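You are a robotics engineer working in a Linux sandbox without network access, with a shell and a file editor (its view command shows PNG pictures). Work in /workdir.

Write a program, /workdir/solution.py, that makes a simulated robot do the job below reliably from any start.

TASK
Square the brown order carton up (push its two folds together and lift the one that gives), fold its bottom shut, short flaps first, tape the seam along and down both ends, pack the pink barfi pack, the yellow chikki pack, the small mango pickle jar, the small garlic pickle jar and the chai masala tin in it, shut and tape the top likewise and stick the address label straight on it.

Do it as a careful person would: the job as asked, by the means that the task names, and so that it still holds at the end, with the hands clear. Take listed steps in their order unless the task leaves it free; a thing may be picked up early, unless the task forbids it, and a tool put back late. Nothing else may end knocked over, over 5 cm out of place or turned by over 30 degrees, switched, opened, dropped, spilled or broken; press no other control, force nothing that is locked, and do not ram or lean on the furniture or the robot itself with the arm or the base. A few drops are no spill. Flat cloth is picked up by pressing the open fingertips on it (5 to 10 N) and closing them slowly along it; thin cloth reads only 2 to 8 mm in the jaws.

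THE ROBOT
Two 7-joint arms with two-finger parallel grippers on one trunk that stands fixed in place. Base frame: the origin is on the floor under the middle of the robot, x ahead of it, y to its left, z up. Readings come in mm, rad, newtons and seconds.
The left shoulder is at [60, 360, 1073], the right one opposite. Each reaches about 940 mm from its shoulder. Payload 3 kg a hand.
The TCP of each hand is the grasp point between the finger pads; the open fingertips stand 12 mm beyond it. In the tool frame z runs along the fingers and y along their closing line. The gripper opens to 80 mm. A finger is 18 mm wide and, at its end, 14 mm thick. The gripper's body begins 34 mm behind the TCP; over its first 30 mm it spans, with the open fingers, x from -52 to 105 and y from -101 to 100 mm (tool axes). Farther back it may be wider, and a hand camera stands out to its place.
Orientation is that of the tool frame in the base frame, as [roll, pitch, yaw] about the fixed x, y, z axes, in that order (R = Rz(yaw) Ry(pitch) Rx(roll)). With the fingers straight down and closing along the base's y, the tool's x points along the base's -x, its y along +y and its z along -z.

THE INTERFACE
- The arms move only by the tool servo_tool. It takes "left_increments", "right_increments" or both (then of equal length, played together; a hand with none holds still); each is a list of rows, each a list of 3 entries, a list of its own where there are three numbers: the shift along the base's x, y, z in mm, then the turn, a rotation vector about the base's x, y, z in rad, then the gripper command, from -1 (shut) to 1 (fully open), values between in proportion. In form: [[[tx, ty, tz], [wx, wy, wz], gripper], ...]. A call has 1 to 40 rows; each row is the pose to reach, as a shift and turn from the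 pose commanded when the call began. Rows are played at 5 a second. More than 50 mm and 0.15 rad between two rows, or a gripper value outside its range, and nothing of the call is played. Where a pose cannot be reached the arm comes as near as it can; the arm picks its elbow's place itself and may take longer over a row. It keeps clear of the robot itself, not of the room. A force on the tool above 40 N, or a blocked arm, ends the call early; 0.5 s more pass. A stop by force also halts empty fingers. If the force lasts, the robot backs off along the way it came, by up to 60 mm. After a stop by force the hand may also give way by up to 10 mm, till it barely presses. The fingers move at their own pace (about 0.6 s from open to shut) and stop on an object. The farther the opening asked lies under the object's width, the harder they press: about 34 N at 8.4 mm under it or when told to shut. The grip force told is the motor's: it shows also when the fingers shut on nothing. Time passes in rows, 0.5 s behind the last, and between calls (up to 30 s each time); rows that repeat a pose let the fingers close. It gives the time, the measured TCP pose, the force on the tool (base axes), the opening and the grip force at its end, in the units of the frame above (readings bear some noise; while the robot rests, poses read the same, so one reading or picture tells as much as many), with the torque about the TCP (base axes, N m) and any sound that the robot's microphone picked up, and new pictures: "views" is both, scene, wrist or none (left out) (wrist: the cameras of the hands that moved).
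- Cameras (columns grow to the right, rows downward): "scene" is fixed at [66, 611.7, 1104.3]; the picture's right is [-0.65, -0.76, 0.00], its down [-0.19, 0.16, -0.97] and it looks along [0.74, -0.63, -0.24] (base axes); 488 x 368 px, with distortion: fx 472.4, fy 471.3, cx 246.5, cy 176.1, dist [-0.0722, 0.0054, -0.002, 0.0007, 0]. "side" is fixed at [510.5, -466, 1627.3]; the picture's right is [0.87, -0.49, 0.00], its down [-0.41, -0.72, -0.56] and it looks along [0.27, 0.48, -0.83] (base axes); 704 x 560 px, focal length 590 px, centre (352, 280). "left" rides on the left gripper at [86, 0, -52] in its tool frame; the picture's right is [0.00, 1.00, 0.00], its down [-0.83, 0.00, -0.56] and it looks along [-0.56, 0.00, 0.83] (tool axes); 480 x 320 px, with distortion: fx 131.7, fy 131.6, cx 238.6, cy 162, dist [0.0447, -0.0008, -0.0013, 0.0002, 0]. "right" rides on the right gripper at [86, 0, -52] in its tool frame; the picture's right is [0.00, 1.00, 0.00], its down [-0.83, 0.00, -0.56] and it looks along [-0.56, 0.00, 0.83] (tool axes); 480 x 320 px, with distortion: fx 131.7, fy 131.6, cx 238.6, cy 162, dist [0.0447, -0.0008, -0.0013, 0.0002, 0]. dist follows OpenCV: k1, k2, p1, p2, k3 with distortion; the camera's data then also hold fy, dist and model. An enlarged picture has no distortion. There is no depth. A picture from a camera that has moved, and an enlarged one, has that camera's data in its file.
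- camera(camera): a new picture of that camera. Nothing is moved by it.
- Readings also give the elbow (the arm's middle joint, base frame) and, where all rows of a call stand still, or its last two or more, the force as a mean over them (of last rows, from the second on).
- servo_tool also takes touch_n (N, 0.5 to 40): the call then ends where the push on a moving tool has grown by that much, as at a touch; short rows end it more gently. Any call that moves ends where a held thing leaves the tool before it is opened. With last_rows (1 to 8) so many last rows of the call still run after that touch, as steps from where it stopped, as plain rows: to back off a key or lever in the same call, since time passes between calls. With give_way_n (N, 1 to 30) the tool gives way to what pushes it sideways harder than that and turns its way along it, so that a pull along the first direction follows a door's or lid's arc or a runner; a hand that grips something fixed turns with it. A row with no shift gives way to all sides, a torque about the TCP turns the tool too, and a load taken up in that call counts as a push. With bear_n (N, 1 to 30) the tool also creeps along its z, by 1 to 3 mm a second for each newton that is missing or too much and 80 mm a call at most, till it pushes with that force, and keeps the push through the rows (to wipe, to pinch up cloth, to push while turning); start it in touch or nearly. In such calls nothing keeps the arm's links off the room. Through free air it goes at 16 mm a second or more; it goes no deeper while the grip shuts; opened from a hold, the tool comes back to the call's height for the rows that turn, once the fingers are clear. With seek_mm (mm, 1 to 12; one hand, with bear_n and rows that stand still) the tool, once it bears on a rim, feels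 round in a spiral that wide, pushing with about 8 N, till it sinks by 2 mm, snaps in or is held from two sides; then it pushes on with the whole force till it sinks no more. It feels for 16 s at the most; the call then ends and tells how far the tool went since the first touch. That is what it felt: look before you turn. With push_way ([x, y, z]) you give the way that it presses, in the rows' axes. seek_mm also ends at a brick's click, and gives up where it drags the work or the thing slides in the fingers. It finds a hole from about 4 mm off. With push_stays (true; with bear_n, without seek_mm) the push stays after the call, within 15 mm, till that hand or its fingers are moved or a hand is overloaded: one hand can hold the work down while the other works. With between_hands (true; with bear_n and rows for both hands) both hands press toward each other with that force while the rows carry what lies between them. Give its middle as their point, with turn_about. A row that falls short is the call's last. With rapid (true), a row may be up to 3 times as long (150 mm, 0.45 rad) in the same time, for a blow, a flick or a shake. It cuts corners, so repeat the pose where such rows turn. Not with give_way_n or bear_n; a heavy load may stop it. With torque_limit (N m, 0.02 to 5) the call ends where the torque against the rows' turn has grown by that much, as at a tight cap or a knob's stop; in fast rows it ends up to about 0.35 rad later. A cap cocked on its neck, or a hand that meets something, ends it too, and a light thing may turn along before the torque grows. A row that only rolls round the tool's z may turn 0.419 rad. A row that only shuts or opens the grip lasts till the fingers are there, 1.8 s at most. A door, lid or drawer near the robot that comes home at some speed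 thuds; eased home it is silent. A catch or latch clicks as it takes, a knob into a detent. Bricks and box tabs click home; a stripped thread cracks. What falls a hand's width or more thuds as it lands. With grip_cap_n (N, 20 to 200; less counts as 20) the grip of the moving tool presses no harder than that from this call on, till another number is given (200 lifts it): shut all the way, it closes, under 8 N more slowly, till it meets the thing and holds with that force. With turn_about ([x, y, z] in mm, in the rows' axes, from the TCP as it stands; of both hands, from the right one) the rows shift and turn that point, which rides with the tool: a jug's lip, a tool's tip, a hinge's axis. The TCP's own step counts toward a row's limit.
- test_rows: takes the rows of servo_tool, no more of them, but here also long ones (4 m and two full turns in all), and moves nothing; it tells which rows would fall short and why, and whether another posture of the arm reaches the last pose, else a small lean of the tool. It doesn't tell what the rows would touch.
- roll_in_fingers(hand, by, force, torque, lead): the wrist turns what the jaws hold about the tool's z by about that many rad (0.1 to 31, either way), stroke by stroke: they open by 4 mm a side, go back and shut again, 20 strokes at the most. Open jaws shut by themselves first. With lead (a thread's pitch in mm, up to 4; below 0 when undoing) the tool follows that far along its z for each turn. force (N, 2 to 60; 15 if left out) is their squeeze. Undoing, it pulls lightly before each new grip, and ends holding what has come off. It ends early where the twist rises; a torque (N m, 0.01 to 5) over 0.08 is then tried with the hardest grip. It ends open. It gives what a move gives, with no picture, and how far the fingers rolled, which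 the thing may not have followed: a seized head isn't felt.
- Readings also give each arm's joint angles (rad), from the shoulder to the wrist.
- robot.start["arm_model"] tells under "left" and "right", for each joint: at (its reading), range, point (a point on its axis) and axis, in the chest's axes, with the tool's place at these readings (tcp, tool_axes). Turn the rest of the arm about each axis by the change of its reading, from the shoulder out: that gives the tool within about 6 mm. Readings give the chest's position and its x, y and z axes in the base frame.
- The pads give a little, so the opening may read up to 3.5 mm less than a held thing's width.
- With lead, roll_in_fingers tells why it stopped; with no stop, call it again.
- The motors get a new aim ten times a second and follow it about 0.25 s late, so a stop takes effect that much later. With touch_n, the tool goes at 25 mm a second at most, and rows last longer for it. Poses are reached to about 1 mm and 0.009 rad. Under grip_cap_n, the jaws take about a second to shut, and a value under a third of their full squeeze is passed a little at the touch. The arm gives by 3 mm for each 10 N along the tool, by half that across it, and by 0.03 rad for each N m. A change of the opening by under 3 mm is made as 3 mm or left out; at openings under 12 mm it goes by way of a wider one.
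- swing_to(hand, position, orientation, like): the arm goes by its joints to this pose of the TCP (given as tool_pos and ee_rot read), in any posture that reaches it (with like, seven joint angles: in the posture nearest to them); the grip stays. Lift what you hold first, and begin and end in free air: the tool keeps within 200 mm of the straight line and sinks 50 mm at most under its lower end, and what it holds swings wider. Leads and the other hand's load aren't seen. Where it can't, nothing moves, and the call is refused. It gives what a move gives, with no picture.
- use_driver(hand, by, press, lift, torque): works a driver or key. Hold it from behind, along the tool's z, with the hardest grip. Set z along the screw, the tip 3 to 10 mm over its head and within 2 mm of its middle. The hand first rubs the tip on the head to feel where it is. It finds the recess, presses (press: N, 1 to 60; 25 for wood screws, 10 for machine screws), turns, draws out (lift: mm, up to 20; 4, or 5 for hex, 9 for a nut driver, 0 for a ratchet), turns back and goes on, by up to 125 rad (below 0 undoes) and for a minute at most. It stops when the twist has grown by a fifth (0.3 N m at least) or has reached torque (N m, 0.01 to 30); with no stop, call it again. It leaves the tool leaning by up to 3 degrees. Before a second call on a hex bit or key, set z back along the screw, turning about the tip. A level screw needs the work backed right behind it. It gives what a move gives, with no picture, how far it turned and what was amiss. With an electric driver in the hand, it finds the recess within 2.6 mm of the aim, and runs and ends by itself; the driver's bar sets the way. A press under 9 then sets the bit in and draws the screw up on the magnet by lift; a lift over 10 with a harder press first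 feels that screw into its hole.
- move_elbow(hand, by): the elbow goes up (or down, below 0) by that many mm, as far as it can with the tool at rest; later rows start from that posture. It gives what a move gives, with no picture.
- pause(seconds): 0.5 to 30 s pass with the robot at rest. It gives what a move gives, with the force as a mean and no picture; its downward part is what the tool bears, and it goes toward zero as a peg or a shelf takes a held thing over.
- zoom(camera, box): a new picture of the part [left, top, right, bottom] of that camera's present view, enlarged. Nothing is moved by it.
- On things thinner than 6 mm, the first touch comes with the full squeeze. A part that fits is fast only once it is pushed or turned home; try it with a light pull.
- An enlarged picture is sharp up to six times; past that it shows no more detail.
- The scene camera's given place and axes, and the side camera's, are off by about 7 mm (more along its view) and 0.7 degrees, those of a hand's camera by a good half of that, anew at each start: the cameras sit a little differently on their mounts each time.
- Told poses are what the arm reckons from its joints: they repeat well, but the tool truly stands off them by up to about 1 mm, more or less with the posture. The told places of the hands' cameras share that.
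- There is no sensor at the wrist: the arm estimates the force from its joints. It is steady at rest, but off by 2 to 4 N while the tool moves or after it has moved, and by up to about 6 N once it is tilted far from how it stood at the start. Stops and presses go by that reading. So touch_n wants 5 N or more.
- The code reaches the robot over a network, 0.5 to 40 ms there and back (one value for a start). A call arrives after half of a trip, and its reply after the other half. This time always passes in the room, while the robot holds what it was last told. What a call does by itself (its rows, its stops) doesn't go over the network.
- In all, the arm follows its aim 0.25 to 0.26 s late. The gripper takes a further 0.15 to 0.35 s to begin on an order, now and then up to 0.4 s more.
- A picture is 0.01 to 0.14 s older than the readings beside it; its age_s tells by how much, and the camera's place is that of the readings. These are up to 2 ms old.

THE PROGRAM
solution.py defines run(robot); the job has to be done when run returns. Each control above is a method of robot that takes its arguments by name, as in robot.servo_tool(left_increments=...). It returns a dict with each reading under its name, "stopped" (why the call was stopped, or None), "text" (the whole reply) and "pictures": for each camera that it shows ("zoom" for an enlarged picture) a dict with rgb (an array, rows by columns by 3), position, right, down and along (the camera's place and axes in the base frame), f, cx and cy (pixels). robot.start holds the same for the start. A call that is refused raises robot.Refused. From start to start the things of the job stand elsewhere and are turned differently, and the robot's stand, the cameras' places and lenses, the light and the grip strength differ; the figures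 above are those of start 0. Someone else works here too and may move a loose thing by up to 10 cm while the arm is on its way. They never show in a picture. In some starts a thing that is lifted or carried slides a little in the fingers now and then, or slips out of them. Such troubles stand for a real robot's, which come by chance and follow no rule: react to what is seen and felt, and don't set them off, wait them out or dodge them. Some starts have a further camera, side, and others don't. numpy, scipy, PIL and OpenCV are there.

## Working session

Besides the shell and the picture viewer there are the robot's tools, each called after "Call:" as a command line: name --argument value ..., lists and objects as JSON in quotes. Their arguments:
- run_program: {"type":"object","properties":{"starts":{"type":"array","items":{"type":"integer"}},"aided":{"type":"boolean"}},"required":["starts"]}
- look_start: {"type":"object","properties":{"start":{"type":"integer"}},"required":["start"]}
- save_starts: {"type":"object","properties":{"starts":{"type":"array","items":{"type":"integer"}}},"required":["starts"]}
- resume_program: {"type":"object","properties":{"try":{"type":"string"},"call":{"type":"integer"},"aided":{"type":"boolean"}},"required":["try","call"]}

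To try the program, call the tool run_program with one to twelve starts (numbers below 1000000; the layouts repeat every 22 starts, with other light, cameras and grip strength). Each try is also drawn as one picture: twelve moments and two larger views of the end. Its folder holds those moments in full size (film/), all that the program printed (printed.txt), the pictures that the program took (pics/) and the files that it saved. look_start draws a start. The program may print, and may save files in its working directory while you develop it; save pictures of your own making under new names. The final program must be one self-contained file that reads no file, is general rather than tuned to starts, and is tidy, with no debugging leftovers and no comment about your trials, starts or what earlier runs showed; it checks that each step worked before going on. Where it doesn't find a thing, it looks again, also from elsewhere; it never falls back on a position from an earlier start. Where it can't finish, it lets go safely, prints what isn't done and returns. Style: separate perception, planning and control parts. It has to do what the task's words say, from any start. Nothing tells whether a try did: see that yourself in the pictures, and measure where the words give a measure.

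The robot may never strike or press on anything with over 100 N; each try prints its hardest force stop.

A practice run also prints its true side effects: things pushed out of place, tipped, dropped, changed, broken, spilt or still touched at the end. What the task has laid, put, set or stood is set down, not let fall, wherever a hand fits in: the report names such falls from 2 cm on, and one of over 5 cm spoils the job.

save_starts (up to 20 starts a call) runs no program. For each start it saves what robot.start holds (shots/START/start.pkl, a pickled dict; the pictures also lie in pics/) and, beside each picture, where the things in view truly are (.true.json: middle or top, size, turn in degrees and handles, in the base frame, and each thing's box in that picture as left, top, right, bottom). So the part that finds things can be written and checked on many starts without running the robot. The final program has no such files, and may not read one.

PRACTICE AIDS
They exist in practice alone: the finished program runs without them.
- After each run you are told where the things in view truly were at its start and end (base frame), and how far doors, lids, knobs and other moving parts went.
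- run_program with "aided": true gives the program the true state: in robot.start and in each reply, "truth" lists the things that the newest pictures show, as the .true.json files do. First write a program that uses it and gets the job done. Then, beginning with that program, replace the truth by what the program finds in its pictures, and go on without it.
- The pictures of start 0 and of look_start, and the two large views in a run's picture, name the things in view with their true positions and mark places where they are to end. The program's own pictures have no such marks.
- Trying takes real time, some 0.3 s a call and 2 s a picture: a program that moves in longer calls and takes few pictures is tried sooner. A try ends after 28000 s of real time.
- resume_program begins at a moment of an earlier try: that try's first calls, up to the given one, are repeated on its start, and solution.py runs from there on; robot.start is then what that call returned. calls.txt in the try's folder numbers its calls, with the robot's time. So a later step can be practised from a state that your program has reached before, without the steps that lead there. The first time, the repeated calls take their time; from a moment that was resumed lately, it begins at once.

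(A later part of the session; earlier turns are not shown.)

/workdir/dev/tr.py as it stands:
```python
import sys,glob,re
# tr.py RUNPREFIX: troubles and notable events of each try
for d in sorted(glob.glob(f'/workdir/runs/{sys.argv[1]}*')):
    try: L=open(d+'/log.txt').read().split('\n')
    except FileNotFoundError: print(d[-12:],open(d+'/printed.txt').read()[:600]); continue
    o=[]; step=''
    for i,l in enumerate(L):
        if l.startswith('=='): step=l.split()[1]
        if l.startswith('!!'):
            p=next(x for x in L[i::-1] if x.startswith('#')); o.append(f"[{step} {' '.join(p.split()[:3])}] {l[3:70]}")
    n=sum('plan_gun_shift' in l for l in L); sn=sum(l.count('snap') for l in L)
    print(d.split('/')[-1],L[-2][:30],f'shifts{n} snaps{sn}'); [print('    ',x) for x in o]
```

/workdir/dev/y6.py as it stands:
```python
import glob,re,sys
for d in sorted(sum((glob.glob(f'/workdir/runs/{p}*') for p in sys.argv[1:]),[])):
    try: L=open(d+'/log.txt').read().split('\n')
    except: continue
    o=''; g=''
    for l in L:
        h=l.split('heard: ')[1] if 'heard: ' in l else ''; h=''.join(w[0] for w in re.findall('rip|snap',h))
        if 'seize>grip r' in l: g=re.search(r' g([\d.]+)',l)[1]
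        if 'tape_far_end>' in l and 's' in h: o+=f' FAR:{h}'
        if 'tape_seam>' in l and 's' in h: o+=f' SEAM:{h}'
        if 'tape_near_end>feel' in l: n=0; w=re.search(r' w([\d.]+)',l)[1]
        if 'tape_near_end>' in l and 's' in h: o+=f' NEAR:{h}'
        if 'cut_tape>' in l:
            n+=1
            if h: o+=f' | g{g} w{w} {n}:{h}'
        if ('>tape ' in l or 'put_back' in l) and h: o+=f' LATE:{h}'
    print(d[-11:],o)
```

Call:
run_program --starts '[44,45,46,47,48,49,50,51]'

```text
start 44: the program ran to its end; ended at 1324 s after 599 calls; force stops 0; side effects: none; picture: runs/109_start44/film.png
truly, at the start (base frame, mm): brown order carton middle [666.0, 41.0, 742.0], turned -91.0 degrees; pink barfi pack middle [820.0, 323.0, 758.0], turned 4.0 degrees; brown order carton inside top [622.0, 42.0, 828.0], turned -91.0 degrees; yellow chikki pack middle [874.0, 240.0, 755.0], turned 12.0 degrees; small mango pickle jar middle [638.0, 236.0, 761.0], turned -77.0 degrees; small garlic pickle jar middle [715.0, 328.0, 761.0], turned -95.0 degrees; chai masala tin middle [759.0, 214.0, 761.0], turned -94.0 degrees; address label middle [885.0, -272.0, 815.0], turned -120.0 degrees; brown order carton back bottom flap middle [569.0, -127.0, 752.0], turned to 0.0 degrees (shut 90.0, open 0.0); brown order carton right bottom flap middle [572.0, -162.0, 745.0], turned to -0.0 degrees (shut 90.0, open 0.0); brown order carton back wall middle [663.0, -129.0, 752.0], turned to 178.0 degrees (shut 90.0, open 0.0); brown order carton right wall middle [662.0, -164.0, 745.0], turned to 2.0 degrees (shut 90.0, open 0.0); brown order carton front bottom flap middle [573.0, 43.0, 742.0], turned to 0.0 degrees (shut 90.0, open 0.0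); brown order carton left bottom flap middle [577.0, 78.0, 749.0], turned to 0.0 degrees (shut 90.0, open 0.0); brown order carton back top flap middle [757.0, -131.0, 752.0], turned to 0.0 degrees (shut 90.0, open 0.0); brown order carton right top flap middle [752.0, -166.0, 745.0], turned to -0.0 degrees (shut 90.0, open 0.0)
truly, at the end (base frame, mm): brown order carton middle [643.0, -106.0, 792.0], turned 167.0 degrees; pink barfi pack middle [758.0, -15.0, 765.0], turned -104.0 degrees; brown order carton inside top [664.0, -21.0, 748.0], turned 167.0 degrees; yellow chikki pack middle [670.0, 7.0, 758.0], turned -104.0 degrees; small mango pickle jar middle [652.0, -70.0, 765.0], turned -180.0 degrees; small garlic pickle jar middle [581.0, 30.0, 769.0], turned 156.0 degrees; chai masala tin middle [568.0, -27.0, 768.0], turned -15.0 degrees; address label middle [658.0, -63.0, 845.0], turned -104.0 degrees; brown order carton right top flap middle [587.0, -3.0, 839.0], turned to 89.9 degrees (shut 90.0, open 0.0); brown order carton back top flap middle [673.0, 22.0, 843.0], turned to 90.1 degrees (shut 90.0, open 0.0); brown order carton back wall middle [683.0, 64.0, 792.0], turned to 90.3 degrees (shut 90.0, open 0.0); brown order carton right wall middle [545.0, 8.0, 792.0], turned to 89.7 degrees (shut 90.0, open 0.0); brown order carton front top flap middle [654.0, -64.0, 843.0], turned to 90.2 degrees (shut 90.0, open 0.0)
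truly, parts that move: brown order carton back bottom flap turns from 90 (shut) to 0 (open) degrees: 0 at the start, -0.2 to 90.3 on the way, 90 at the end; brown order carton right bottom flap turns from 90 (shut) to 0 (open) degrees: -0 at the start, -0 to 116.7 on the way, 89.7 at the end; brown order carton back wall turns from 90 (shut) to 0 (open) degrees: 178 at the start, 47.5 to 178 on the way, 90.3 at the end; brown order carton right wall turns from 90 (shut) to 0 (open) degrees: 2 at the start, 2 to 132.5 on the way, 89.7 at the end; brown order carton front bottom flap turns from 90 (shut) to 0 (open) degrees: 0 at the start, -0.3 to 90.3 on the way, 90 at the end; brown order carton left bottom flap turns from 90 (shut) to 0 (open) degrees: 0 at the start, 0 to 115.9 on the way, 89.7 at the end; brown order carton back top flap turns from 90 (shut) to 0 (open) degrees: 0 at the start, -0.2 to 90.3 on the way, 90.1 at the end; brown order carton right top flap turns from 90 (shut) to 0 (open) degrees: -0 at the start, -1 to 114.2 on the way, 89.9 at the end

start 45: the program ran to its end; ended at 1405 s after 647 calls; force stops 0; side effects: none; picture: runs/109_start45/film.png
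truly, at the start (base frame, mm): brown order carton middle [719.0, 32.0, 742.0], turned -88.0 degrees; pink barfi pack middle [811.0, 332.0, 758.0], turned -20.0 degrees; brown order carton inside top [675.0, 31.0, 828.0], turned -88.0 degrees; yellow chikki pack middle [841.0, 223.0, 755.0], turned -11.0 degrees; small mango pickle jar middle [602.0, 244.0, 761.0], turned -57.0 degrees; small garlic pickle jar middle [678.0, 386.0, 761.0], turned -71.0 degrees; chai masala tin middle [689.0, 267.0, 761.0], turned -102.0 degrees; address label middle [909.0, -258.0, 815.0], turned -91.0 degrees; brown order carton back bottom flap middle [632.0, -141.0, 752.0], turned to 0.0 degrees (shut 90.0, open 0.0); brown order carton right bottom flap middle [637.0, -176.0, 745.0], turned to -0.0 degrees (shut 90.0, open 0.0); brown order carton back wall middle [726.0, -137.0, 752.0], turned to 178.0 degrees (shut 90.0, open 0.0); brown order carton front bottom flap middle [625.0, 29.0, 742.0], turned to 0.0 degrees (shut 90.0, open 0.0); brown order carton left bottom flap middle [628.0, 64.0, 749.0], turned to 0.0 degrees (shut 90.0, open 0.0); brown order carton right wall middle [727.0, -173.0, 745.0], turned to 2.0 degrees (shut 90.0, open 0.0); brown order carton left wall middle [718.0, 68.0, 749.0], turned to 2.0 degrees (shut 90.0, open 0.0); brown order carton back top flap middle [819.0, -134.0, 752.0], turned to 0.0 degrees (shut 90.0, open 0.0)
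truly, at the end (base frame, mm): brown order carton middle [639.0, -132.0, 792.0], turned 159.0 degrees; pink barfi pack middle [763.0, -57.0, 765.0], turned -111.0 degrees; brown order carton inside top [670.0, -50.0, 748.0], turned 159.0 degrees; yellow chikki pack middle [684.0, -26.0, 758.0], turned -111.0 degrees; small mango pickle jar middle [653.0, -97.0, 765.0], turned -168.0 degrees; small garlic pickle jar middle [595.0, 8.0, 769.0], turned -174.0 degrees; chai masala tin middle [571.0, -48.0, 768.0], turned -27.0 degrees; address label middle [654.0, -89.0, 845.0], turned -112.0 degrees; brown order carton front top flap middle [654.0, -91.0, 843.0], turned to 90.1 degrees (shut 90.0, open 0.0); brown order carton right top flap middle [596.0, -22.0, 839.0], turned to 89.9 degrees (shut 90.0, open 0.0); brown order carton right wall middle [555.0, -7.0, 792.0], turned to 89.8 degrees (shut 90.0, open 0.0); brown order carton back top flap middle [685.0, -9.0, 843.0], turned to 90.1 degrees (shut 90.0, open 0.0); brown order carton back wall middle [700.0, 31.0, 792.0], turned to 90.2 degrees (shut 90.0, open 0.0); brown order carton left top flap middle [743.0, -78.0, 839.0], turned to 89.9 degrees (shut 90.0, open 0.0)
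truly, parts that move: brown order carton back bottom flap turns from 90 (shut) to 0 (open) degrees: 0 at the start, -0.1 to 90.3 on the way, 90 at the end; brown order carton right bottom flap turns from 90 (shut) to 0 (open) degrees: -0 at the start, -0 to 115.6 on the way, 89.7 at the end; brown order carton back wall turns from 90 (shut) to 0 (open) degrees: 178 at the start, 47.4 to 178 on the way, 90.2 at the end; brown order carton front bottom flap turns from 90 (shut) to 0 (open) degrees: 0 at the start, -0.3 to 90.3 on the way, 90 at the end; brown order carton left bottom flap turns from 90 (shut) to 0 (open) degrees: 0 at the start, 0 to 116.2 on the way, 89.7 at the end; brown order carton right wall turns from 90 (shut) to 0 (open) degrees: 2 at the start, 2 to 132.6 on the way, 89.8 at the end; brown order carton left wall turns from 90 (shut) to 0 (open) degrees: 2 at the start, 2 to 132.6 on the way, 89.8 at the end; brown order carton back top flap turns from 90 (shut) to 0 (open) degrees: 0 at the start, -1.1 to 90.3 on the way, 90.1 at the end
Trouble in trying to pack the goods: the garlic pickle jar has been moved

start 46: the program ran to its end; ended at 1436 s after 643 calls; force stops 0; side effects: none; picture: runs/109_start46/film.png
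truly, at the start (base frame, mm): brown order carton middle [708.0, 62.0, 742.0], turned -93.0 degrees; pink barfi pack middle [826.0, 364.0, 758.0], turned 16.0 degrees; brown order carton inside top [663.0, 65.0, 828.0], turned -93.0 degrees; yellow chikki pack middle [858.0, 217.0, 755.0], turned -12.0 degrees; small mango pickle jar middle [622.0, 236.0, 761.0], turned -106.0 degrees; small garlic pickle jar middle [623.0, 368.0, 761.0], turned -58.0 degrees; chai masala tin middle [757.0, 238.0, 761.0], turned -115.0 degrees; address label middle [748.0, -311.0, 815.0], turned -86.0 degrees; brown order carton back wall middle [699.0, -107.0, 752.0], turned to 178.0 degrees (shut 90.0, open 0.0); brown order carton right wall middle [697.0, -143.0, 745.0], turned to 2.0 degrees (shut 90.0, open 0.0); brown order carton right bottom flap middle [607.0, -138.0, 745.0], turned to -0.0 degrees (shut 90.0, open 0.0); brown order carton back bottom flap middle [605.0, -103.0, 752.0], turned to 0.0 degrees (shut 90.0, open 0.0); label feeder middle [774.0, -309.0, 777.0], turned -86.0 degrees; brown order carton back top flap middle [793.0, -112.0, 752.0], turned to 0.0 degrees (shut 90.0, open 0.0); brown order carton left bottom flap middle [620.0, 102.0, 749.0], turned to 0.0 degrees (shut 90.0, open 0.0); brown order carton front bottom flap middle [614.0, 67.0, 742.0], turned to 0.0 degrees (shut 90.0, open 0.0)
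truly, at the end (base frame, mm): brown order carton middle [624.0, -133.0, 792.0], turned 155.0 degrees; pink barfi pack middle [756.0, -65.0, 765.0], turned -114.0 degrees; brown order carton inside top [660.0, -54.0, 748.0], turned 155.0 degrees; yellow chikki pack middle [672.0, -25.0, 758.0], turned -115.0 degrees; small mango pickle jar middle [640.0, -97.0, 765.0], turned 140.0 degrees; small garlic pickle jar middle [589.0, 14.0, 769.0], turned -178.0 degrees; chai masala tin middle [566.0, -41.0, 768.0], turned -51.0 degrees; address label middle [645.0, -94.0, 845.0], turned -115.0 degrees; brown order carton front top flap middle [642.0, -93.0, 843.0], turned to 90.1 degrees (shut 90.0, open 0.0); label feeder middle [774.0, -309.0, 777.0], turned -86.0 degrees; brown order carton right top flap middle [588.0, -21.0, 839.0], turned to 89.9 degrees (shut 90.0, open 0.0); brown order carton right wall middle [549.0, -3.0, 792.0], turned to 89.7 degrees (shut 90.0, open 0.0); brown order carton back top flap middle [677.0, -14.0, 843.0], turned to 90.1 degrees (shut 90.0, open 0.0); red tape gun middle [776.0, -464.0, 769.0], turned -3.0 degrees; brown order carton back wall middle [695.0, 26.0, 792.0], turned to 90.3 degrees (shut 90.0, open 0.0); brown order carton left top flap middle [731.0, -86.0, 839.0], turned to 89.9 degrees (shut 90.0, open 0.0)
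truly, parts that move: brown order carton back wall turns from 90 (shut) to 0 (open) degrees: 178 at the start, 47.8 to 178 on the way, 90.3 at the end; brown order carton right wall turns from 90 (shut) to 0 (open) degrees: 2 at the start, 2 to 132.2 on the way, 89.7 at the end; brown order carton right bottom flap turns from 90 (shut) to 0 (open) degrees: -0 at the start, -0 to 115.2 on the way, 89.7 at the end; brown order carton back bottom flap turns from 90 (shut) to 0 (open) degrees: 0 at the start, -0.2 to 90.3 on the way, 90 at the end; brown order carton back top flap turns from 90 (shut) to 0 (open) degrees: 0 at the start, -0.2 to 90.3 on the way, 90.1 at the end; brown order carton left bottom flap turns from 90 (shut) to 0 (open) degrees: 0 at the start, 0 to 116.2 on the way, 89.7 at the end; brown order carton front bottom flap turns from 90 (shut) to 0 (open) degrees: 0 at the start, -0.2 to 90.3 on the way, 90 at the end; brown order carton left wall turns from 90 (shut) to 0 (open) degrees: 2 at the start, 2 to 132.2 on the way, 89.7 at the end
Trouble in trying to tape the bottom: the tape didn't run down the near end

start 47: the program ran to its end; ended at 866 s after 408 calls; force stops 0; side effects: none; picture: runs/109_start47/film.png
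truly, at the start (base frame, mm): brown order carton middle [736.0, 10.0, 742.0], turned -104.0 degrees; pink barfi pack middle [796.0, 378.0, 758.0], turned 12.0 degrees; brown order carton inside top [693.0, 21.0, 828.0], turned -104.0 degrees; yellow chikki pack middle [874.0, 189.0, 755.0], turned -6.0 degrees; small mango pickle jar middle [633.0, 222.0, 761.0], turned -82.0 degrees; small garlic pickle jar middle [653.0, 340.0, 761.0], turned -106.0 degrees; chai masala tin middle [745.0, 268.0, 761.0], turned -88.0 degrees; address label middle [888.0, -275.0, 815.0], turned -95.0 degrees; brown order carton back bottom flap middle [604.0, -132.0, 752.0], turned to 0.0 degrees (shut 90.0, open 0.0); brown order carton right bottom flap middle [599.0, -167.0, 745.0], turned to -0.0 degrees (shut 90.0, open 0.0); brown order carton back wall middle [695.0, -155.0, 752.0], turned to 178.0 degrees (shut 90.0, open 0.0); brown order carton back top flap middle [786.0, -178.0, 752.0], turned to 0.0 degrees (shut 90.0, open 0.0); brown order carton front bottom flap middle [645.0, 32.0, 742.0], turned to 0.0 degrees (shut 90.0, open 0.0); brown order carton left bottom flap middle [657.0, 66.0, 749.0], turned to 0.0 degrees (shut 90.0, open 0.0); brown order carton left wall middle [745.0, 44.0, 749.0], turned to 2.0 degrees (shut 90.0, open 0.0); label feeder middle [914.0, -277.0, 777.0], turned -95.0 degrees
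truly, at the end (base frame, mm): brown order carton middle [624.0, -142.0, 792.0], turned 156.0 degrees; pink barfi pack middle [755.0, -74.0, 765.0], turned -115.0 degrees; brown order carton inside top [660.0, -63.0, 748.0], turned 156.0 degrees; yellow chikki pack middle [869.0, 190.0, 755.0], turned -10.0 degrees; small mango pickle jar middle [633.0, 222.0, 761.0], turned -82.0 degrees; small garlic pickle jar middle [588.0, 0.0, 769.0], turned 146.0 degrees; chai masala tin middle [566.0, -54.0, 768.0], turned -18.0 degrees; address label middle [888.0, -275.0, 815.0], turned -95.0 degrees; brown order carton front top flap middle [624.0, -142.0, 886.0], turned to 0.1 degrees (shut 90.0, open 0.0); brown order carton right top flap middle [548.0, -12.0, 882.0], turned to -0.7 degrees (shut 90.0, open 0.0); brown order carton back top flap middle [695.0, 16.0, 886.0], turned to 0.9 degrees (shut 90.0, open 0.0); brown order carton left top flap middle [772.0, -113.0, 882.0], turned to -1.0 degrees (shut 90.0, open 0.0); brown order carton right wall middle [549.0, -13.0, 792.0], turned to 89.7 degrees (shut 90.0, open 0.0); brown order carton back wall middle [695.0, 16.0, 792.0], turned to 90.3 degrees (shut 90.0, open 0.0)
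truly, parts that move: brown order carton back bottom flap turns from 90 (shut) to 0 (open) degrees: 0 at the start, -0.1 to 90.3 on the way, 90 at the end; brown order carton right bottom flap turns from 90 (shut) to 0 (open) degrees: -0 at the start, -0 to 115.5 on the way, 89.7 at the end; brown order carton back wall turns from 90 (shut) to 0 (open) degrees: 178 at the start, 47.2 to 178 on the way, 90.3 at the end; brown order carton back top flap turns from 90 (shut) to 0 (open) degrees: 0 at the start, -0.4 to 5.4 on the way, 0.9 at the end; brown order carton front bottom flap turns from 90 (shut) to 0 (open) degrees: 0 at the start, -0.2 to 90.3 on the way, 90 at the end; brown order carton left bottom flap turns from 90 (shut) to 0 (open) degrees: 0 at the start, 0 to 116 on the way, 89.7 at the end; brown order carton left wall turns from 90 (shut) to 0 (open) degrees: 2 at the start, 2 to 132.8 on the way, 89.7 at the end; brown order carton front top flap turns from 90 (shut) to 0 (open) degrees: 0 at the start, 0 to 5.3 on the way, 0.1 at the end
Trouble in trying to pack the goods: stopped in row 3 (left hand): the held thing left the tool; the commanded pose is now the measured one
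Trouble in trying to pack the goods: a pose is out of reach
Trouble in trying to pack the goods: a pose is out of reach
Trouble in trying to pack the goods: a pose is out of reach
Trouble in trying to pack the goods: a pose is out of reach
Trouble in trying to pack the goods: a pose is out of reach
Trouble in trying to pack the goods: a pose is out of reach
Not done: pack the goods; fold the top's short flaps; fold the top's long flaps; tape the top; put the tape gun back; stick the label on; smooth the label; bring the hands clear

start 48: the program ran to its end; ended at 1338 s after 613 calls; force stops 0; side effects: none; picture: runs/109_start48/film.png
truly, at the start (base frame, mm): brown order carton middle [737.0, 11.0, 742.0], turned -106.0 degrees; pink barfi pack middle [796.0, 334.0, 758.0], turned -4.0 degrees; brown order carton inside top [694.0, 23.0, 828.0], turned -106.0 degrees; yellow chikki pack middle [898.0, 168.0, 755.0], turned -21.0 degrees; small mango pickle jar middle [661.0, 253.0, 761.0], turned -61.0 degrees; small garlic pickle jar middle [689.0, 369.0, 761.0], turned -96.0 degrees; chai masala tin middle [795.0, 226.0, 761.0], turned -106.0 degrees; address label middle [832.0, -308.0, 815.0], turned -89.0 degrees; brown order carton right bottom flap middle [595.0, -162.0, 745.0], turned to -0.0 degrees (shut 90.0, open 0.0); brown order carton back bottom flap middle [601.0, -127.0, 752.0], turned to 0.0 degrees (shut 90.0, open 0.0); brown order carton right wall middle [681.0, -187.0, 745.0], turned to 2.0 degrees (shut 90.0, open 0.0); brown order carton back wall middle [691.0, -153.0, 752.0], turned to 178.0 degrees (shut 90.0, open 0.0); brown order carton right top flap middle [768.0, -211.0, 745.0], turned to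 -0.0 degrees (shut 90.0, open 0.0); brown order carton back top flap middle [781.0, -178.0, 752.0], turned to 0.0 degrees (shut 90.0, open 0.0); brown order carton left bottom flap middle [660.0, 69.0, 749.0], turned to 0.0 degrees (shut 90.0, open 0.0); brown order carton front bottom flap middle [647.0, 36.0, 742.0], turned to 0.0 degrees (shut 90.0, open 0.0)
truly, at the end (base frame, mm): brown order carton middle [622.0, -130.0, 792.0], turned 159.0 degrees; pink barfi pack middle [748.0, -54.0, 765.0], turned -112.0 degrees; brown order carton inside top [653.0, -49.0, 748.0], turned 159.0 degrees; yellow chikki pack middle [663.0, -21.0, 758.0], turned -111.0 degrees; small mango pickle jar middle [635.0, -93.0, 765.0], turned -172.0 degrees; small garlic pickle jar middle [577.0, 12.0, 769.0], turned 149.0 degrees; chai masala tin middle [558.0, -44.0, 768.0], turned -35.0 degrees; address label middle [639.0, -89.0, 845.0], turned -111.0 degrees; brown order carton front top flap middle [637.0, -90.0, 843.0], turned to 90.1 degrees (shut 90.0, open 0.0); brown order carton right top flap middle [579.0, -20.0, 839.0], turned to 89.9 degrees (shut 90.0, open 0.0); brown order carton back top flap middle [668.0, -8.0, 843.0], turned to 90.1 degrees (shut 90.0, open 0.0); brown order carton right wall middle [539.0, -5.0, 792.0], turned to 89.7 degrees (shut 90.0, open 0.0); brown order carton back wall middle [683.0, 33.0, 792.0], turned to 90.3 degrees (shut 90.0, open 0.0); brown order carton left top flap middle [726.0, -77.0, 839.0], turned to 89.9 degrees (shut 90.0, open 0.0)
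truly, parts that move: brown order carton right bottom flap turns from 90 (shut) to 0 (open) degrees: -0 at the start, -0 to 115.5 on the way, 89.7 at the end; brown order carton back bottom flap turns from 90 (shut) to 0 (open) degrees: 0 at the start, -0.2 to 90.3 on the way, 90 at the end; brown order carton right wall turns from 90 (shut) to 0 (open) degrees: 2 at the start, 2 to 132.5 on the way, 89.7 at the end; brown order carton back wall turns from 90 (shut) to 0 (open) degrees: 178 at the start, 47.5 to 178 on the way, 90.3 at the end; brown order carton right top flap turns from 90 (shut) to 0 (open) degrees: -0 at the start, -0.9 to 114.7 on the way, 89.9 at the end; brown order carton back top flap turns from 90 (shut) to 0 (open) degrees: 0 at the start, -0.2 to 90.3 on the way, 90.1 at the end; brown order carton left bottom flap turns from 90 (shut) to 0 (open) degrees: 0 at the start, 0 to 115.6 on the way, 89.7 at the end; brown order carton front bottom flap turns from 90 (shut) to 0 (open) degrees: 0 at the start, -0.4 to 90.3 on the way, 90 at the end
Trouble in trying to pack the goods: the barfi pack has been moved

start 49: the program ran to its end; ended at 1278 s after 571 calls; force stops 0; side effects: none; picture: runs/109_start49/film.png
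truly, at the start (base frame, mm): brown order carton middle [722.0, 62.0, 742.0], turned -87.0 degrees; pink barfi pack middle [788.0, 357.0, 758.0], turned 7.0 degrees; brown order carton inside top [678.0, 60.0, 828.0], turned -87.0 degrees; yellow chikki pack middle [899.0, 223.0, 755.0], turned -20.0 degrees; small mango pickle jar middle [659.0, 239.0, 761.0], turned -73.0 degrees; small garlic pickle jar middle [633.0, 341.0, 761.0], turned -88.0 degrees; chai masala tin middle [750.0, 252.0, 761.0], turned -93.0 degrees; address label middle [911.0, -274.0, 815.0], turned -82.0 degrees; brown order carton back bottom flap middle [637.0, -113.0, 752.0], turned to 0.0 degrees (shut 90.0, open 0.0); brown order carton right bottom flap middle [642.0, -147.0, 745.0], turned to -0.0 degrees (shut 90.0, open 0.0); brown order carton back wall middle [730.0, -108.0, 752.0], turned to 178.0 degrees (shut 90.0, open 0.0); brown order carton right wall middle [732.0, -143.0, 745.0], turned to 2.0 degrees (shut 90.0, open 0.0); brown order carton right top flap middle [822.0, -139.0, 745.0], turned to -0.0 degrees (shut 90.0, open 0.0); brown order carton back top flap middle [824.0, -103.0, 752.0], turned to 0.0 degrees (shut 90.0, open 0.0); brown order carton front bottom flap middle [628.0, 57.0, 742.0], turned to 0.0 degrees (shut 90.0, open 0.0); brown order carton left bottom flap middle [630.0, 92.0, 749.0], turned to 0.0 degrees (shut 90.0, open 0.0)
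truly, at the end (base frame, mm): brown order carton middle [625.0, -135.0, 792.0], turned 155.0 degrees; pink barfi pack middle [756.0, -67.0, 765.0], turned -115.0 degrees; brown order carton inside top [662.0, -56.0, 748.0], turned 155.0 degrees; yellow chikki pack middle [674.0, -30.0, 758.0], turned -115.0 degrees; small mango pickle jar middle [591.0, 10.0, 769.0], turned 171.0 degrees; small garlic pickle jar middle [642.0, -100.0, 765.0], turned 158.0 degrees; chai masala tin middle [568.0, -43.0, 768.0], turned -30.0 degrees; address label middle [644.0, -93.0, 845.0], turned -115.0 degrees; brown order carton front top flap middle [643.0, -96.0, 843.0], turned to 90.1 degrees (shut 90.0, open 0.0); red tape gun middle [734.0, -468.0, 769.0], turned 9.0 degrees; brown order carton right top flap middle [590.0, -23.0, 839.0], turned to 89.9 degrees (shut 90.0, open 0.0); brown order carton right wall middle [551.0, -4.0, 792.0], turned to 89.8 degrees (shut 90.0, open 0.0); brown order carton back top flap middle [680.0, -16.0, 843.0], turned to 90.1 degrees (shut 90.0, open 0.0); brown order carton left top flap middle [733.0, -89.0, 839.0], turned to 89.9 degrees (shut 90.0, open 0.0); brown order carton back wall middle [698.0, 23.0, 792.0], turned to 90.2 degrees (shut 90.0, open 0.0)
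truly, parts that move: brown order carton back bottom flap turns from 90 (shut) to 0 (open) degrees: 0 at the start, 0 to 90.3 on the way, 90 at the end; brown order carton right bottom flap turns from 90 (shut) to 0 (open) degrees: -0 at the start, -0 to 115.8 on the way, 89.7 at the end; brown order carton back wall turns from 90 (shut) to 0 (open) degrees: 178 at the start, 47.5 to 178 on the way, 90.2 at the end; brown order carton right wall turns from 90 (shut) to 0 (open) degrees: 2 at the start, 2 to 132.5 on the way, 89.8 at the end; brown order carton right top flap turns from 90 (shut) to 0 (open) degrees: -0 at the start, -0.5 to 114 on the way, 89.9 at the end; brown order carton back top flap turns from 90 (shut) to 0 (open) degrees: 0 at the start, 0 to 90.3 on the way, 90.1 at the end; brown order carton front bottom flap turns from 90 (shut) to 0 (open) degrees: 0 at the start, -0.1 to 90.3 on the way, 90 at the end; brown order carton left bottom flap turns from 90 (shut) to 0 (open) degrees: 0 at the start, 0 to 116 on the way, 89.7 at the end

start 50: the program ran to its end; ended at 1486 s after 695 calls; force stops 0; side effects: none; picture: runs/109_start50/film.png
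truly, at the start (base frame, mm): brown order carton middle [691.0, 17.0, 742.0], turned -86.0 degrees; pink barfi pack middle [851.0, 333.0, 758.0], turned 16.0 degrees; brown order carton inside top [646.0, 14.0, 828.0], turned -86.0 degrees; yellow chikki pack middle [905.0, 219.0, 755.0], turned -11.0 degrees; small mango pickle jar middle [677.0, 187.0, 761.0], turned -97.0 degrees; small garlic pickle jar middle [681.0, 325.0, 761.0], turned -88.0 degrees; chai masala tin middle [791.0, 222.0, 761.0], turned -109.0 degrees; address label middle [912.0, -354.0, 815.0], turned -88.0 degrees; brown order carton back bottom flap middle [608.0, -158.0, 752.0], turned to 0.0 degrees (shut 90.0, open 0.0); brown order carton right bottom flap middle [615.0, -193.0, 745.0], turned to -0.0 degrees (shut 90.0, open 0.0); brown order carton back wall middle [702.0, -152.0, 752.0], turned to 178.0 degrees (shut 90.0, open 0.0); brown order carton right wall middle [704.0, -187.0, 745.0], turned to 2.0 degrees (shut 90.0, open 0.0); brown order carton front bottom flap middle [597.0, 11.0, 742.0], turned to 0.0 degrees (shut 90.0, open 0.0); brown order carton left bottom flap middle [598.0, 46.0, 749.0], turned to 0.0 degrees (shut 90.0, open 0.0); brown order carton back top flap middle [796.0, -146.0, 752.0], turned to 0.0 degrees (shut 90.0, open 0.0); brown order carton left wall middle [688.0, 52.0, 749.0], turned to 2.0 degrees (shut 90.0, open 0.0)
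truly, at the end (base frame, mm): brown order carton middle [632.0, -134.0, 792.0], turned 156.0 degrees; pink barfi pack middle [761.0, -64.0, 765.0], turned -114.0 degrees; brown order carton inside top [667.0, -55.0, 748.0], turned 156.0 degrees; yellow chikki pack middle [681.0, -27.0, 758.0], turned -114.0 degrees; small mango pickle jar middle [648.0, -98.0, 765.0], turned 148.0 degrees; small garlic pickle jar middle [594.0, 9.0, 769.0], turned 164.0 degrees; chai masala tin middle [572.0, -44.0, 768.0], turned -45.0 degrees; address label middle [648.0, -94.0, 845.0], turned -114.0 degrees; brown order carton front top flap middle [649.0, -95.0, 843.0], turned to 90.2 degrees (shut 90.0, open 0.0); brown order carton right top flap middle [594.0, -23.0, 839.0], turned to 89.9 degrees (shut 90.0, open 0.0); brown order carton right wall middle [555.0, -6.0, 792.0], turned to 89.8 degrees (shut 90.0, open 0.0); brown order carton back top flap middle [684.0, -14.0, 843.0], turned to 90.1 degrees (shut 90.0, open 0.0); brown order carton back wall middle [701.0, 25.0, 792.0], turned to 90.2 degrees (shut 90.0, open 0.0); brown order carton left top flap middle [739.0, -86.0, 839.0], turned to 89.9 degrees (shut 90.0, open 0.0)
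truly, parts that move: brown order carton back bottom flap turns from 90 (shut) to 0 (open) degrees: 0 at the start, 0 to 90.3 on the way, 90 at the end; brown order carton right bottom flap turns from 90 (shut) to 0 (open) degrees: -0 at the start, -0 to 115.9 on the way, 89.7 at the end; brown order carton back wall turns from 90 (shut) to 0 (open) degrees: 178 at the start, 47.4 to 178 on the way, 90.2 at the end; brown order carton right wall turns from 90 (shut) to 0 (open) degrees: 2 at the start, 2 to 132.6 on the way, 89.8 at the end; brown order carton front bottom flap turns from 90 (shut) to 0 (open) degrees: 0 at the start, -0.1 to 90.3 on the way, 90 at the end; brown order carton left bottom flap turns from 90 (shut) to 0 (open) degrees: 0 at the start, 0 to 116.7 on the way, 89.7 at the end; brown order carton back top flap turns from 90 (shut) to 0 (open) degrees: 0 at the start, 0 to 90.3 on the way, 90.1 at the end; brown order carton left wall turns from 90 (shut) to 0 (open) degrees: 2 at the start, 2 to 132.6 on the way, 89.8 at the end
Trouble in trying to tape the bottom: stopped in row 9 (right hand): the held thing left the tool; the commanded pose is now the measured one

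start 51: the program ran to its end; ended at 1438 s after 669 calls; force stops 0; side effects: none; picture: runs/109_start51/film.png
truly, at the start (base frame, mm): brown order carton middle [721.0, 48.0, 742.0], turned -97.0 degrees; pink barfi pack middle [876.0, 322.0, 758.0], turned -8.0 degrees; brown order carton inside top [677.0, 54.0, 828.0], turned -97.0 degrees; yellow chikki pack middle [859.0, 233.0, 755.0], turned 0.0 degrees; small mango pickle jar middle [626.0, 244.0, 761.0], turned -90.0 degrees; small garlic pickle jar middle [699.0, 377.0, 761.0], turned -65.0 degrees; chai masala tin middle [713.0, 269.0, 761.0], turned -76.0 degrees; address label middle [833.0, -321.0, 815.0], turned -83.0 degrees; brown order carton back bottom flap middle [607.0, -108.0, 752.0], turned to 0.0 degrees (shut 90.0, open 0.0); brown order carton right bottom flap middle [606.0, -143.0, 745.0], turned to -0.0 degrees (shut 90.0, open 0.0); brown order carton back wall middle [700.0, -120.0, 752.0], turned to 178.0 degrees (shut 90.0, open 0.0); brown order carton front bottom flap middle [628.0, 60.0, 742.0], turned to 0.0 degrees (shut 90.0, open 0.0); brown order carton back top flap middle [793.0, -132.0, 752.0], turned to 0.0 degrees (shut 90.0, open 0.0); brown order carton left bottom flap middle [637.0, 95.0, 749.0], turned to 0.0 degrees (shut 90.0, open 0.0); brown order carton left wall middle [726.0, 83.0, 749.0], turned to 2.0 degrees (shut 90.0, open 0.0); label feeder middle [858.0, -317.0, 777.0], turned -83.0 degrees
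truly, at the end (base frame, mm): brown order carton middle [635.0, -127.0, 792.0], turned 159.0 degrees; pink barfi pack middle [761.0, -55.0, 765.0], turned -113.0 degrees; brown order carton inside top [667.0, -47.0, 748.0], turned 159.0 degrees; yellow chikki pack middle [677.0, -18.0, 758.0], turned -112.0 degrees; small mango pickle jar middle [648.0, -90.0, 765.0], turned 158.0 degrees; small garlic pickle jar middle [592.0, 16.0, 769.0], turned -176.0 degrees; chai masala tin middle [572.0, -39.0, 768.0], turned -10.0 degrees; address label middle [650.0, -87.0, 845.0], turned -112.0 degrees; brown order carton front top flap middle [651.0, -87.0, 843.0], turned to 90.1 degrees (shut 90.0, open 0.0); brown order carton right top flap middle [593.0, -18.0, 839.0], turned to 89.9 degrees (shut 90.0, open 0.0); brown order carton right wall middle [553.0, -2.0, 792.0], turned to 89.7 degrees (shut 90.0, open 0.0); brown order carton back top flap middle [682.0, -6.0, 843.0], turned to 90.1 degrees (shut 90.0, open 0.0); red tape gun middle [775.0, -479.0, 769.0], turned 9.0 degrees; brown order carton back wall middle [698.0, 35.0, 792.0], turned to 90.3 degrees (shut 90.0, open 0.0); brown order carton left top flap middle [740.0, -75.0, 839.0], turned to 89.9 degrees (shut 90.0, open 0.0)
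truly, parts that move: brown order carton back bottom flap turns from 90 (shut) to 0 (open) degrees: 0 at the start, -0.1 to 90.3 on the way, 90 at the end; brown order carton right bottom flap turns from 90 (shut) to 0 (open) degrees: -0 at the start, -0 to 116 on the way, 89.7 at the end; brown order carton back wall turns from 90 (shut) to 0 (open) degrees: 178 at the start, 47.2 to 178 on the way, 90.3 at the end; brown order carton front bottom flap turns from 90 (shut) to 0 (open) degrees: 0 at the start, 0 to 90.3 on the way, 90 at the end; brown order carton back top flap turns from 90 (shut) to 0 (open) degrees: 0 at the start, -0.1 to 90.3 on the way, 90.1 at the end; brown order carton left bottom flap turns from 90 (shut) to 0 (open) degrees: 0 at the start, 0 to 115.9 on the way, 89.7 at the end; brown order carton left wall turns from 90 (shut) to 0 (open) degrees: 2 at the start, 2 to 132.8 on the way, 89.7 at the end; brown order carton front top flap turns from 90 (shut) to 0 (open) degrees: 0 at the start, 0 to 90.3 on the way, 90.1 at the end
Trouble in trying to tape the bottom: stopped in row 17 (right hand): the held thing left the tool; the commanded pose is now the measured one
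Trouble in trying to tape the top: stopped in row 7 (right hand): the held thing left the tool; the commanded pose is now the measured one
```

```bash
cd /workdir/dev; python3 tr.py 109 | cut -c1-160; python3 y6.py 109
```

```text
109_start44 == end #599 t1324 shifts1 snaps4
109_start45 == end #647 t1405 shifts4 snaps4
     [11 #274 t639 views_of>travel] the garlic pickle jar has been moved
109_start46 == end #643 t1436 shifts0 snaps6
     [6 #171 t438 tape_near_end>roll] the tape didn't run down the near end
109_start47 == end #408 t866 shifts0 snaps1
     [13 #305 t712 move>pick] stopped in row 3 (left hand): the held thing left the tool; the com
     [13 #323 t740 is_inside>travel] a pose is out of reach
     [13 #339 t763 is_inside>travel] a pose is out of reach
     [13 #355 t786 is_inside>travel] a pose is out of reach
     [13 #371 t810 is_inside>travel] a pose is out of reach
     [13 #387 t833 is_inside>travel] a pose is out of reach
     [13 #403 t856 is_inside>travel] a pose is out of reach
109_start48 == end #613 t1338 shifts0 snaps4
     [12 #287 t672 views_of>travel] the barfi pack has been moved
109_start49 == end #571 t1278 shifts0 snaps4
109_start50 == end #695 t1486 shifts4 snaps4
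     [6 #155 t389 take_gun>lift] stopped in row 9 (right hand): the held thing left the tool; the co
109_start51 == end #669 t1438 shifts1 snaps4
     [6 #180 t460 put_back>set_down] stopped in row 17 (right hand): the held thing left the tool; the c
     [17 #483 t1105 take_gun>lift] stopped in row 7 (right hand): the held thing left the tool; the co
109_start44  | g32.0 w21.9 4:s NEAR:rsr | g32.1 w21.9 1:sr LATE:s
109_start45  | g25.8 w22.0 3:s NEAR:rsr | g26.1 w22.0 1:sr LATE:s
109_start46  SEAM:srr LATE:s | g24.5 w22.0 3:s NEAR:rsr | g23.9 w22.0 2:sr LATE:s
109_start47  | g28.7 w21.9 4:s
109_start48  | g34.6 w22.0 4:s | g33.3 w22.0 1:srsr LATE:s
109_start49  | g28.5 w21.9 3:s NEAR:rrsr | g28.0 w21.9 1:sr LATE:s
109_start50  | g36.2 w21.8 4:s NEAR:rsr | g35.8 w21.8 1:sr LATE:s
109_start51  | g37.0 w21.8 4:s NEAR:rsr | g37.3 w21.8 1:sr LATE:s
```

```bash
cd /workdir; ls; wc -l src/*; ls runs | tail -20
```

```text
dev
pics
runs
shots
solution.py
src
start0
  256 src/a_head.py
  201 src/b_perc.py
  188 src/c_find.py
  455 src/d_plan.py
  147 src/e_ctrl.py
  716 src/f_job.py
 1963 total
105_start27
106_start33
106_start34
106_start35
106_start36
106_start37
106_start38
106_start39
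106_start40
106_start41
107_start35
108_start35
109_start44
109_start45
109_start46
109_start47
109_start48
109_start49
109_start50
109_start51
```

```bash
cd /workdir; grep -n "def is_inside" -A45 src/f_job.py; grep -n "def tape_ends" -A16 src/*.py
```

```text
517:    def is_inside(self, thing):
518-        """Looks into the carton for one of the goods, from up to three spots, and notes how it lies there."""
519-        middle = self.carton.place
520-        for x, back, height in ((0, 0, 370), (-60, 30, 350), (50, -30, 350)):
521-            self.arms.travel({"left": looking(middle.world(x * X), middle.yaw - 90, back, height)}, hold=2)
522-            view = self.arms.view("left")
523-            for lie in lies(thing):
524-                place = find_packed(view, lie, self.carton)
525-                if place:
526-                    thing.shape, thing.place = lie.shape, place
527-                    return True
528-        return False
529-
530-    def take(self, thing, lean):
531-        """Picks one of the goods up, leaning as its slot asks; where it can't be taken so, it is first moved."""
532-        others = self.obstacles(but=thing)
533-        if thing in self.strays:
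534-            self.stand_right(thing)
535-        self.locate(thing, "left")
536-        grasp = plan_grasp(thing, others, (lean, *PITCHES))
537-        if grasp[2] != lean:
538-            self.move(thing, grasp, 0, lambda at: [grasping(thing, at, 0 if lean else -180, lean).raised(up) for up in (0, 60)])
539-            self.locate(thing, "left")
540-            grasp = plan_grasp(thing, others, (lean,))
541-        self.pick(thing, grasping(thing, *grasp))
542-
543-    def move(self, thing, grasp, yaw, next_poses):
544-        """Sets one of the goods down, turned to a yaw, at a place where the hand has room for its next poses."""
545-        others = self.obstacles(but=thing)
546-        place = plan_stopover(thing, others, yaw, lambda at: [grasping(thing, at, *grasp[1:]), *next_poses(at)])
547-        if place is not thing.place:
548-            self.pick(thing, grasping(thing, *grasp))
549-            self.set_down("left", grasping(thing, place, *grasp[1:]), 60)
550-            thing.place = place
551-
552-    def make_out(self, thing):
553-        """Finds one of the goods that has fallen, however it lies. Returns whether it is the right way up."""
554-        missed = 0
555-        for _ in range(5):
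556-            views = self.views_of(thing, "left", missed, fallen=True)
557-            found, before = find_fallen(views, thing, 180 + 60 * missed), thing.place
558-            missed += found is None
559-            if found:
560-                thing.shape, thing.place = found.shape, replace(found.place, yaw=wrap(found.place.yaw, 180))
561-                if np.linalg.norm(found.place.xy - before.xy) < 30:
562-                    return not thing.is_tipped and all(print_is_up(view, thing) for view in views[:2])
src/d_plan.py:274:def tape_ends(carton):
src/d_plan.py-275-    """How far down the roller goes on the far and the near end, and where it stays for the cut.
src/d_plan.py-276-
src/d_plan.py-277-    The tape's tail reaches 8 mm beyond the roller on the far end. The top's tape just keeps off the bottom's."""
src/d_plan.py-278-    return (-43, -52, -43) if carton.lower else (-44, -52, -52)
src/d_plan.py-279-
src/d_plan.py-280-
src/d_plan.py-281-def plan_work_place(upright, things):
src/d_plan.py-282-    """A place where the carton can be taped and turned over and, if upright, packed."""
src/d_plan.py-283-    def room_at(place):
src/d_plan.py-284-        carton = Carton(place, STANDING, lower=90 * upright)
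src/d_plan.py-285-        stations = [{"right": taping(carton, 144, -55, 70)}, {"right": on_short_flap(carton, FAR, 0)}][:1 + upright]
src/d_plan.py-286-        if upright:
src/d_plan.py-287-            stations += [{"left": carton.place.pose((35, -LANE, 30), CAMERA_LEFT)}]
src/d_plan.py-288-            before = Carton(place, ON_END, upper=np.full(4, 90))
src/d_plan.py-289-        else:
src/d_plan.py-290-            before = replace(carton, upper=np.full(4, 90))
```

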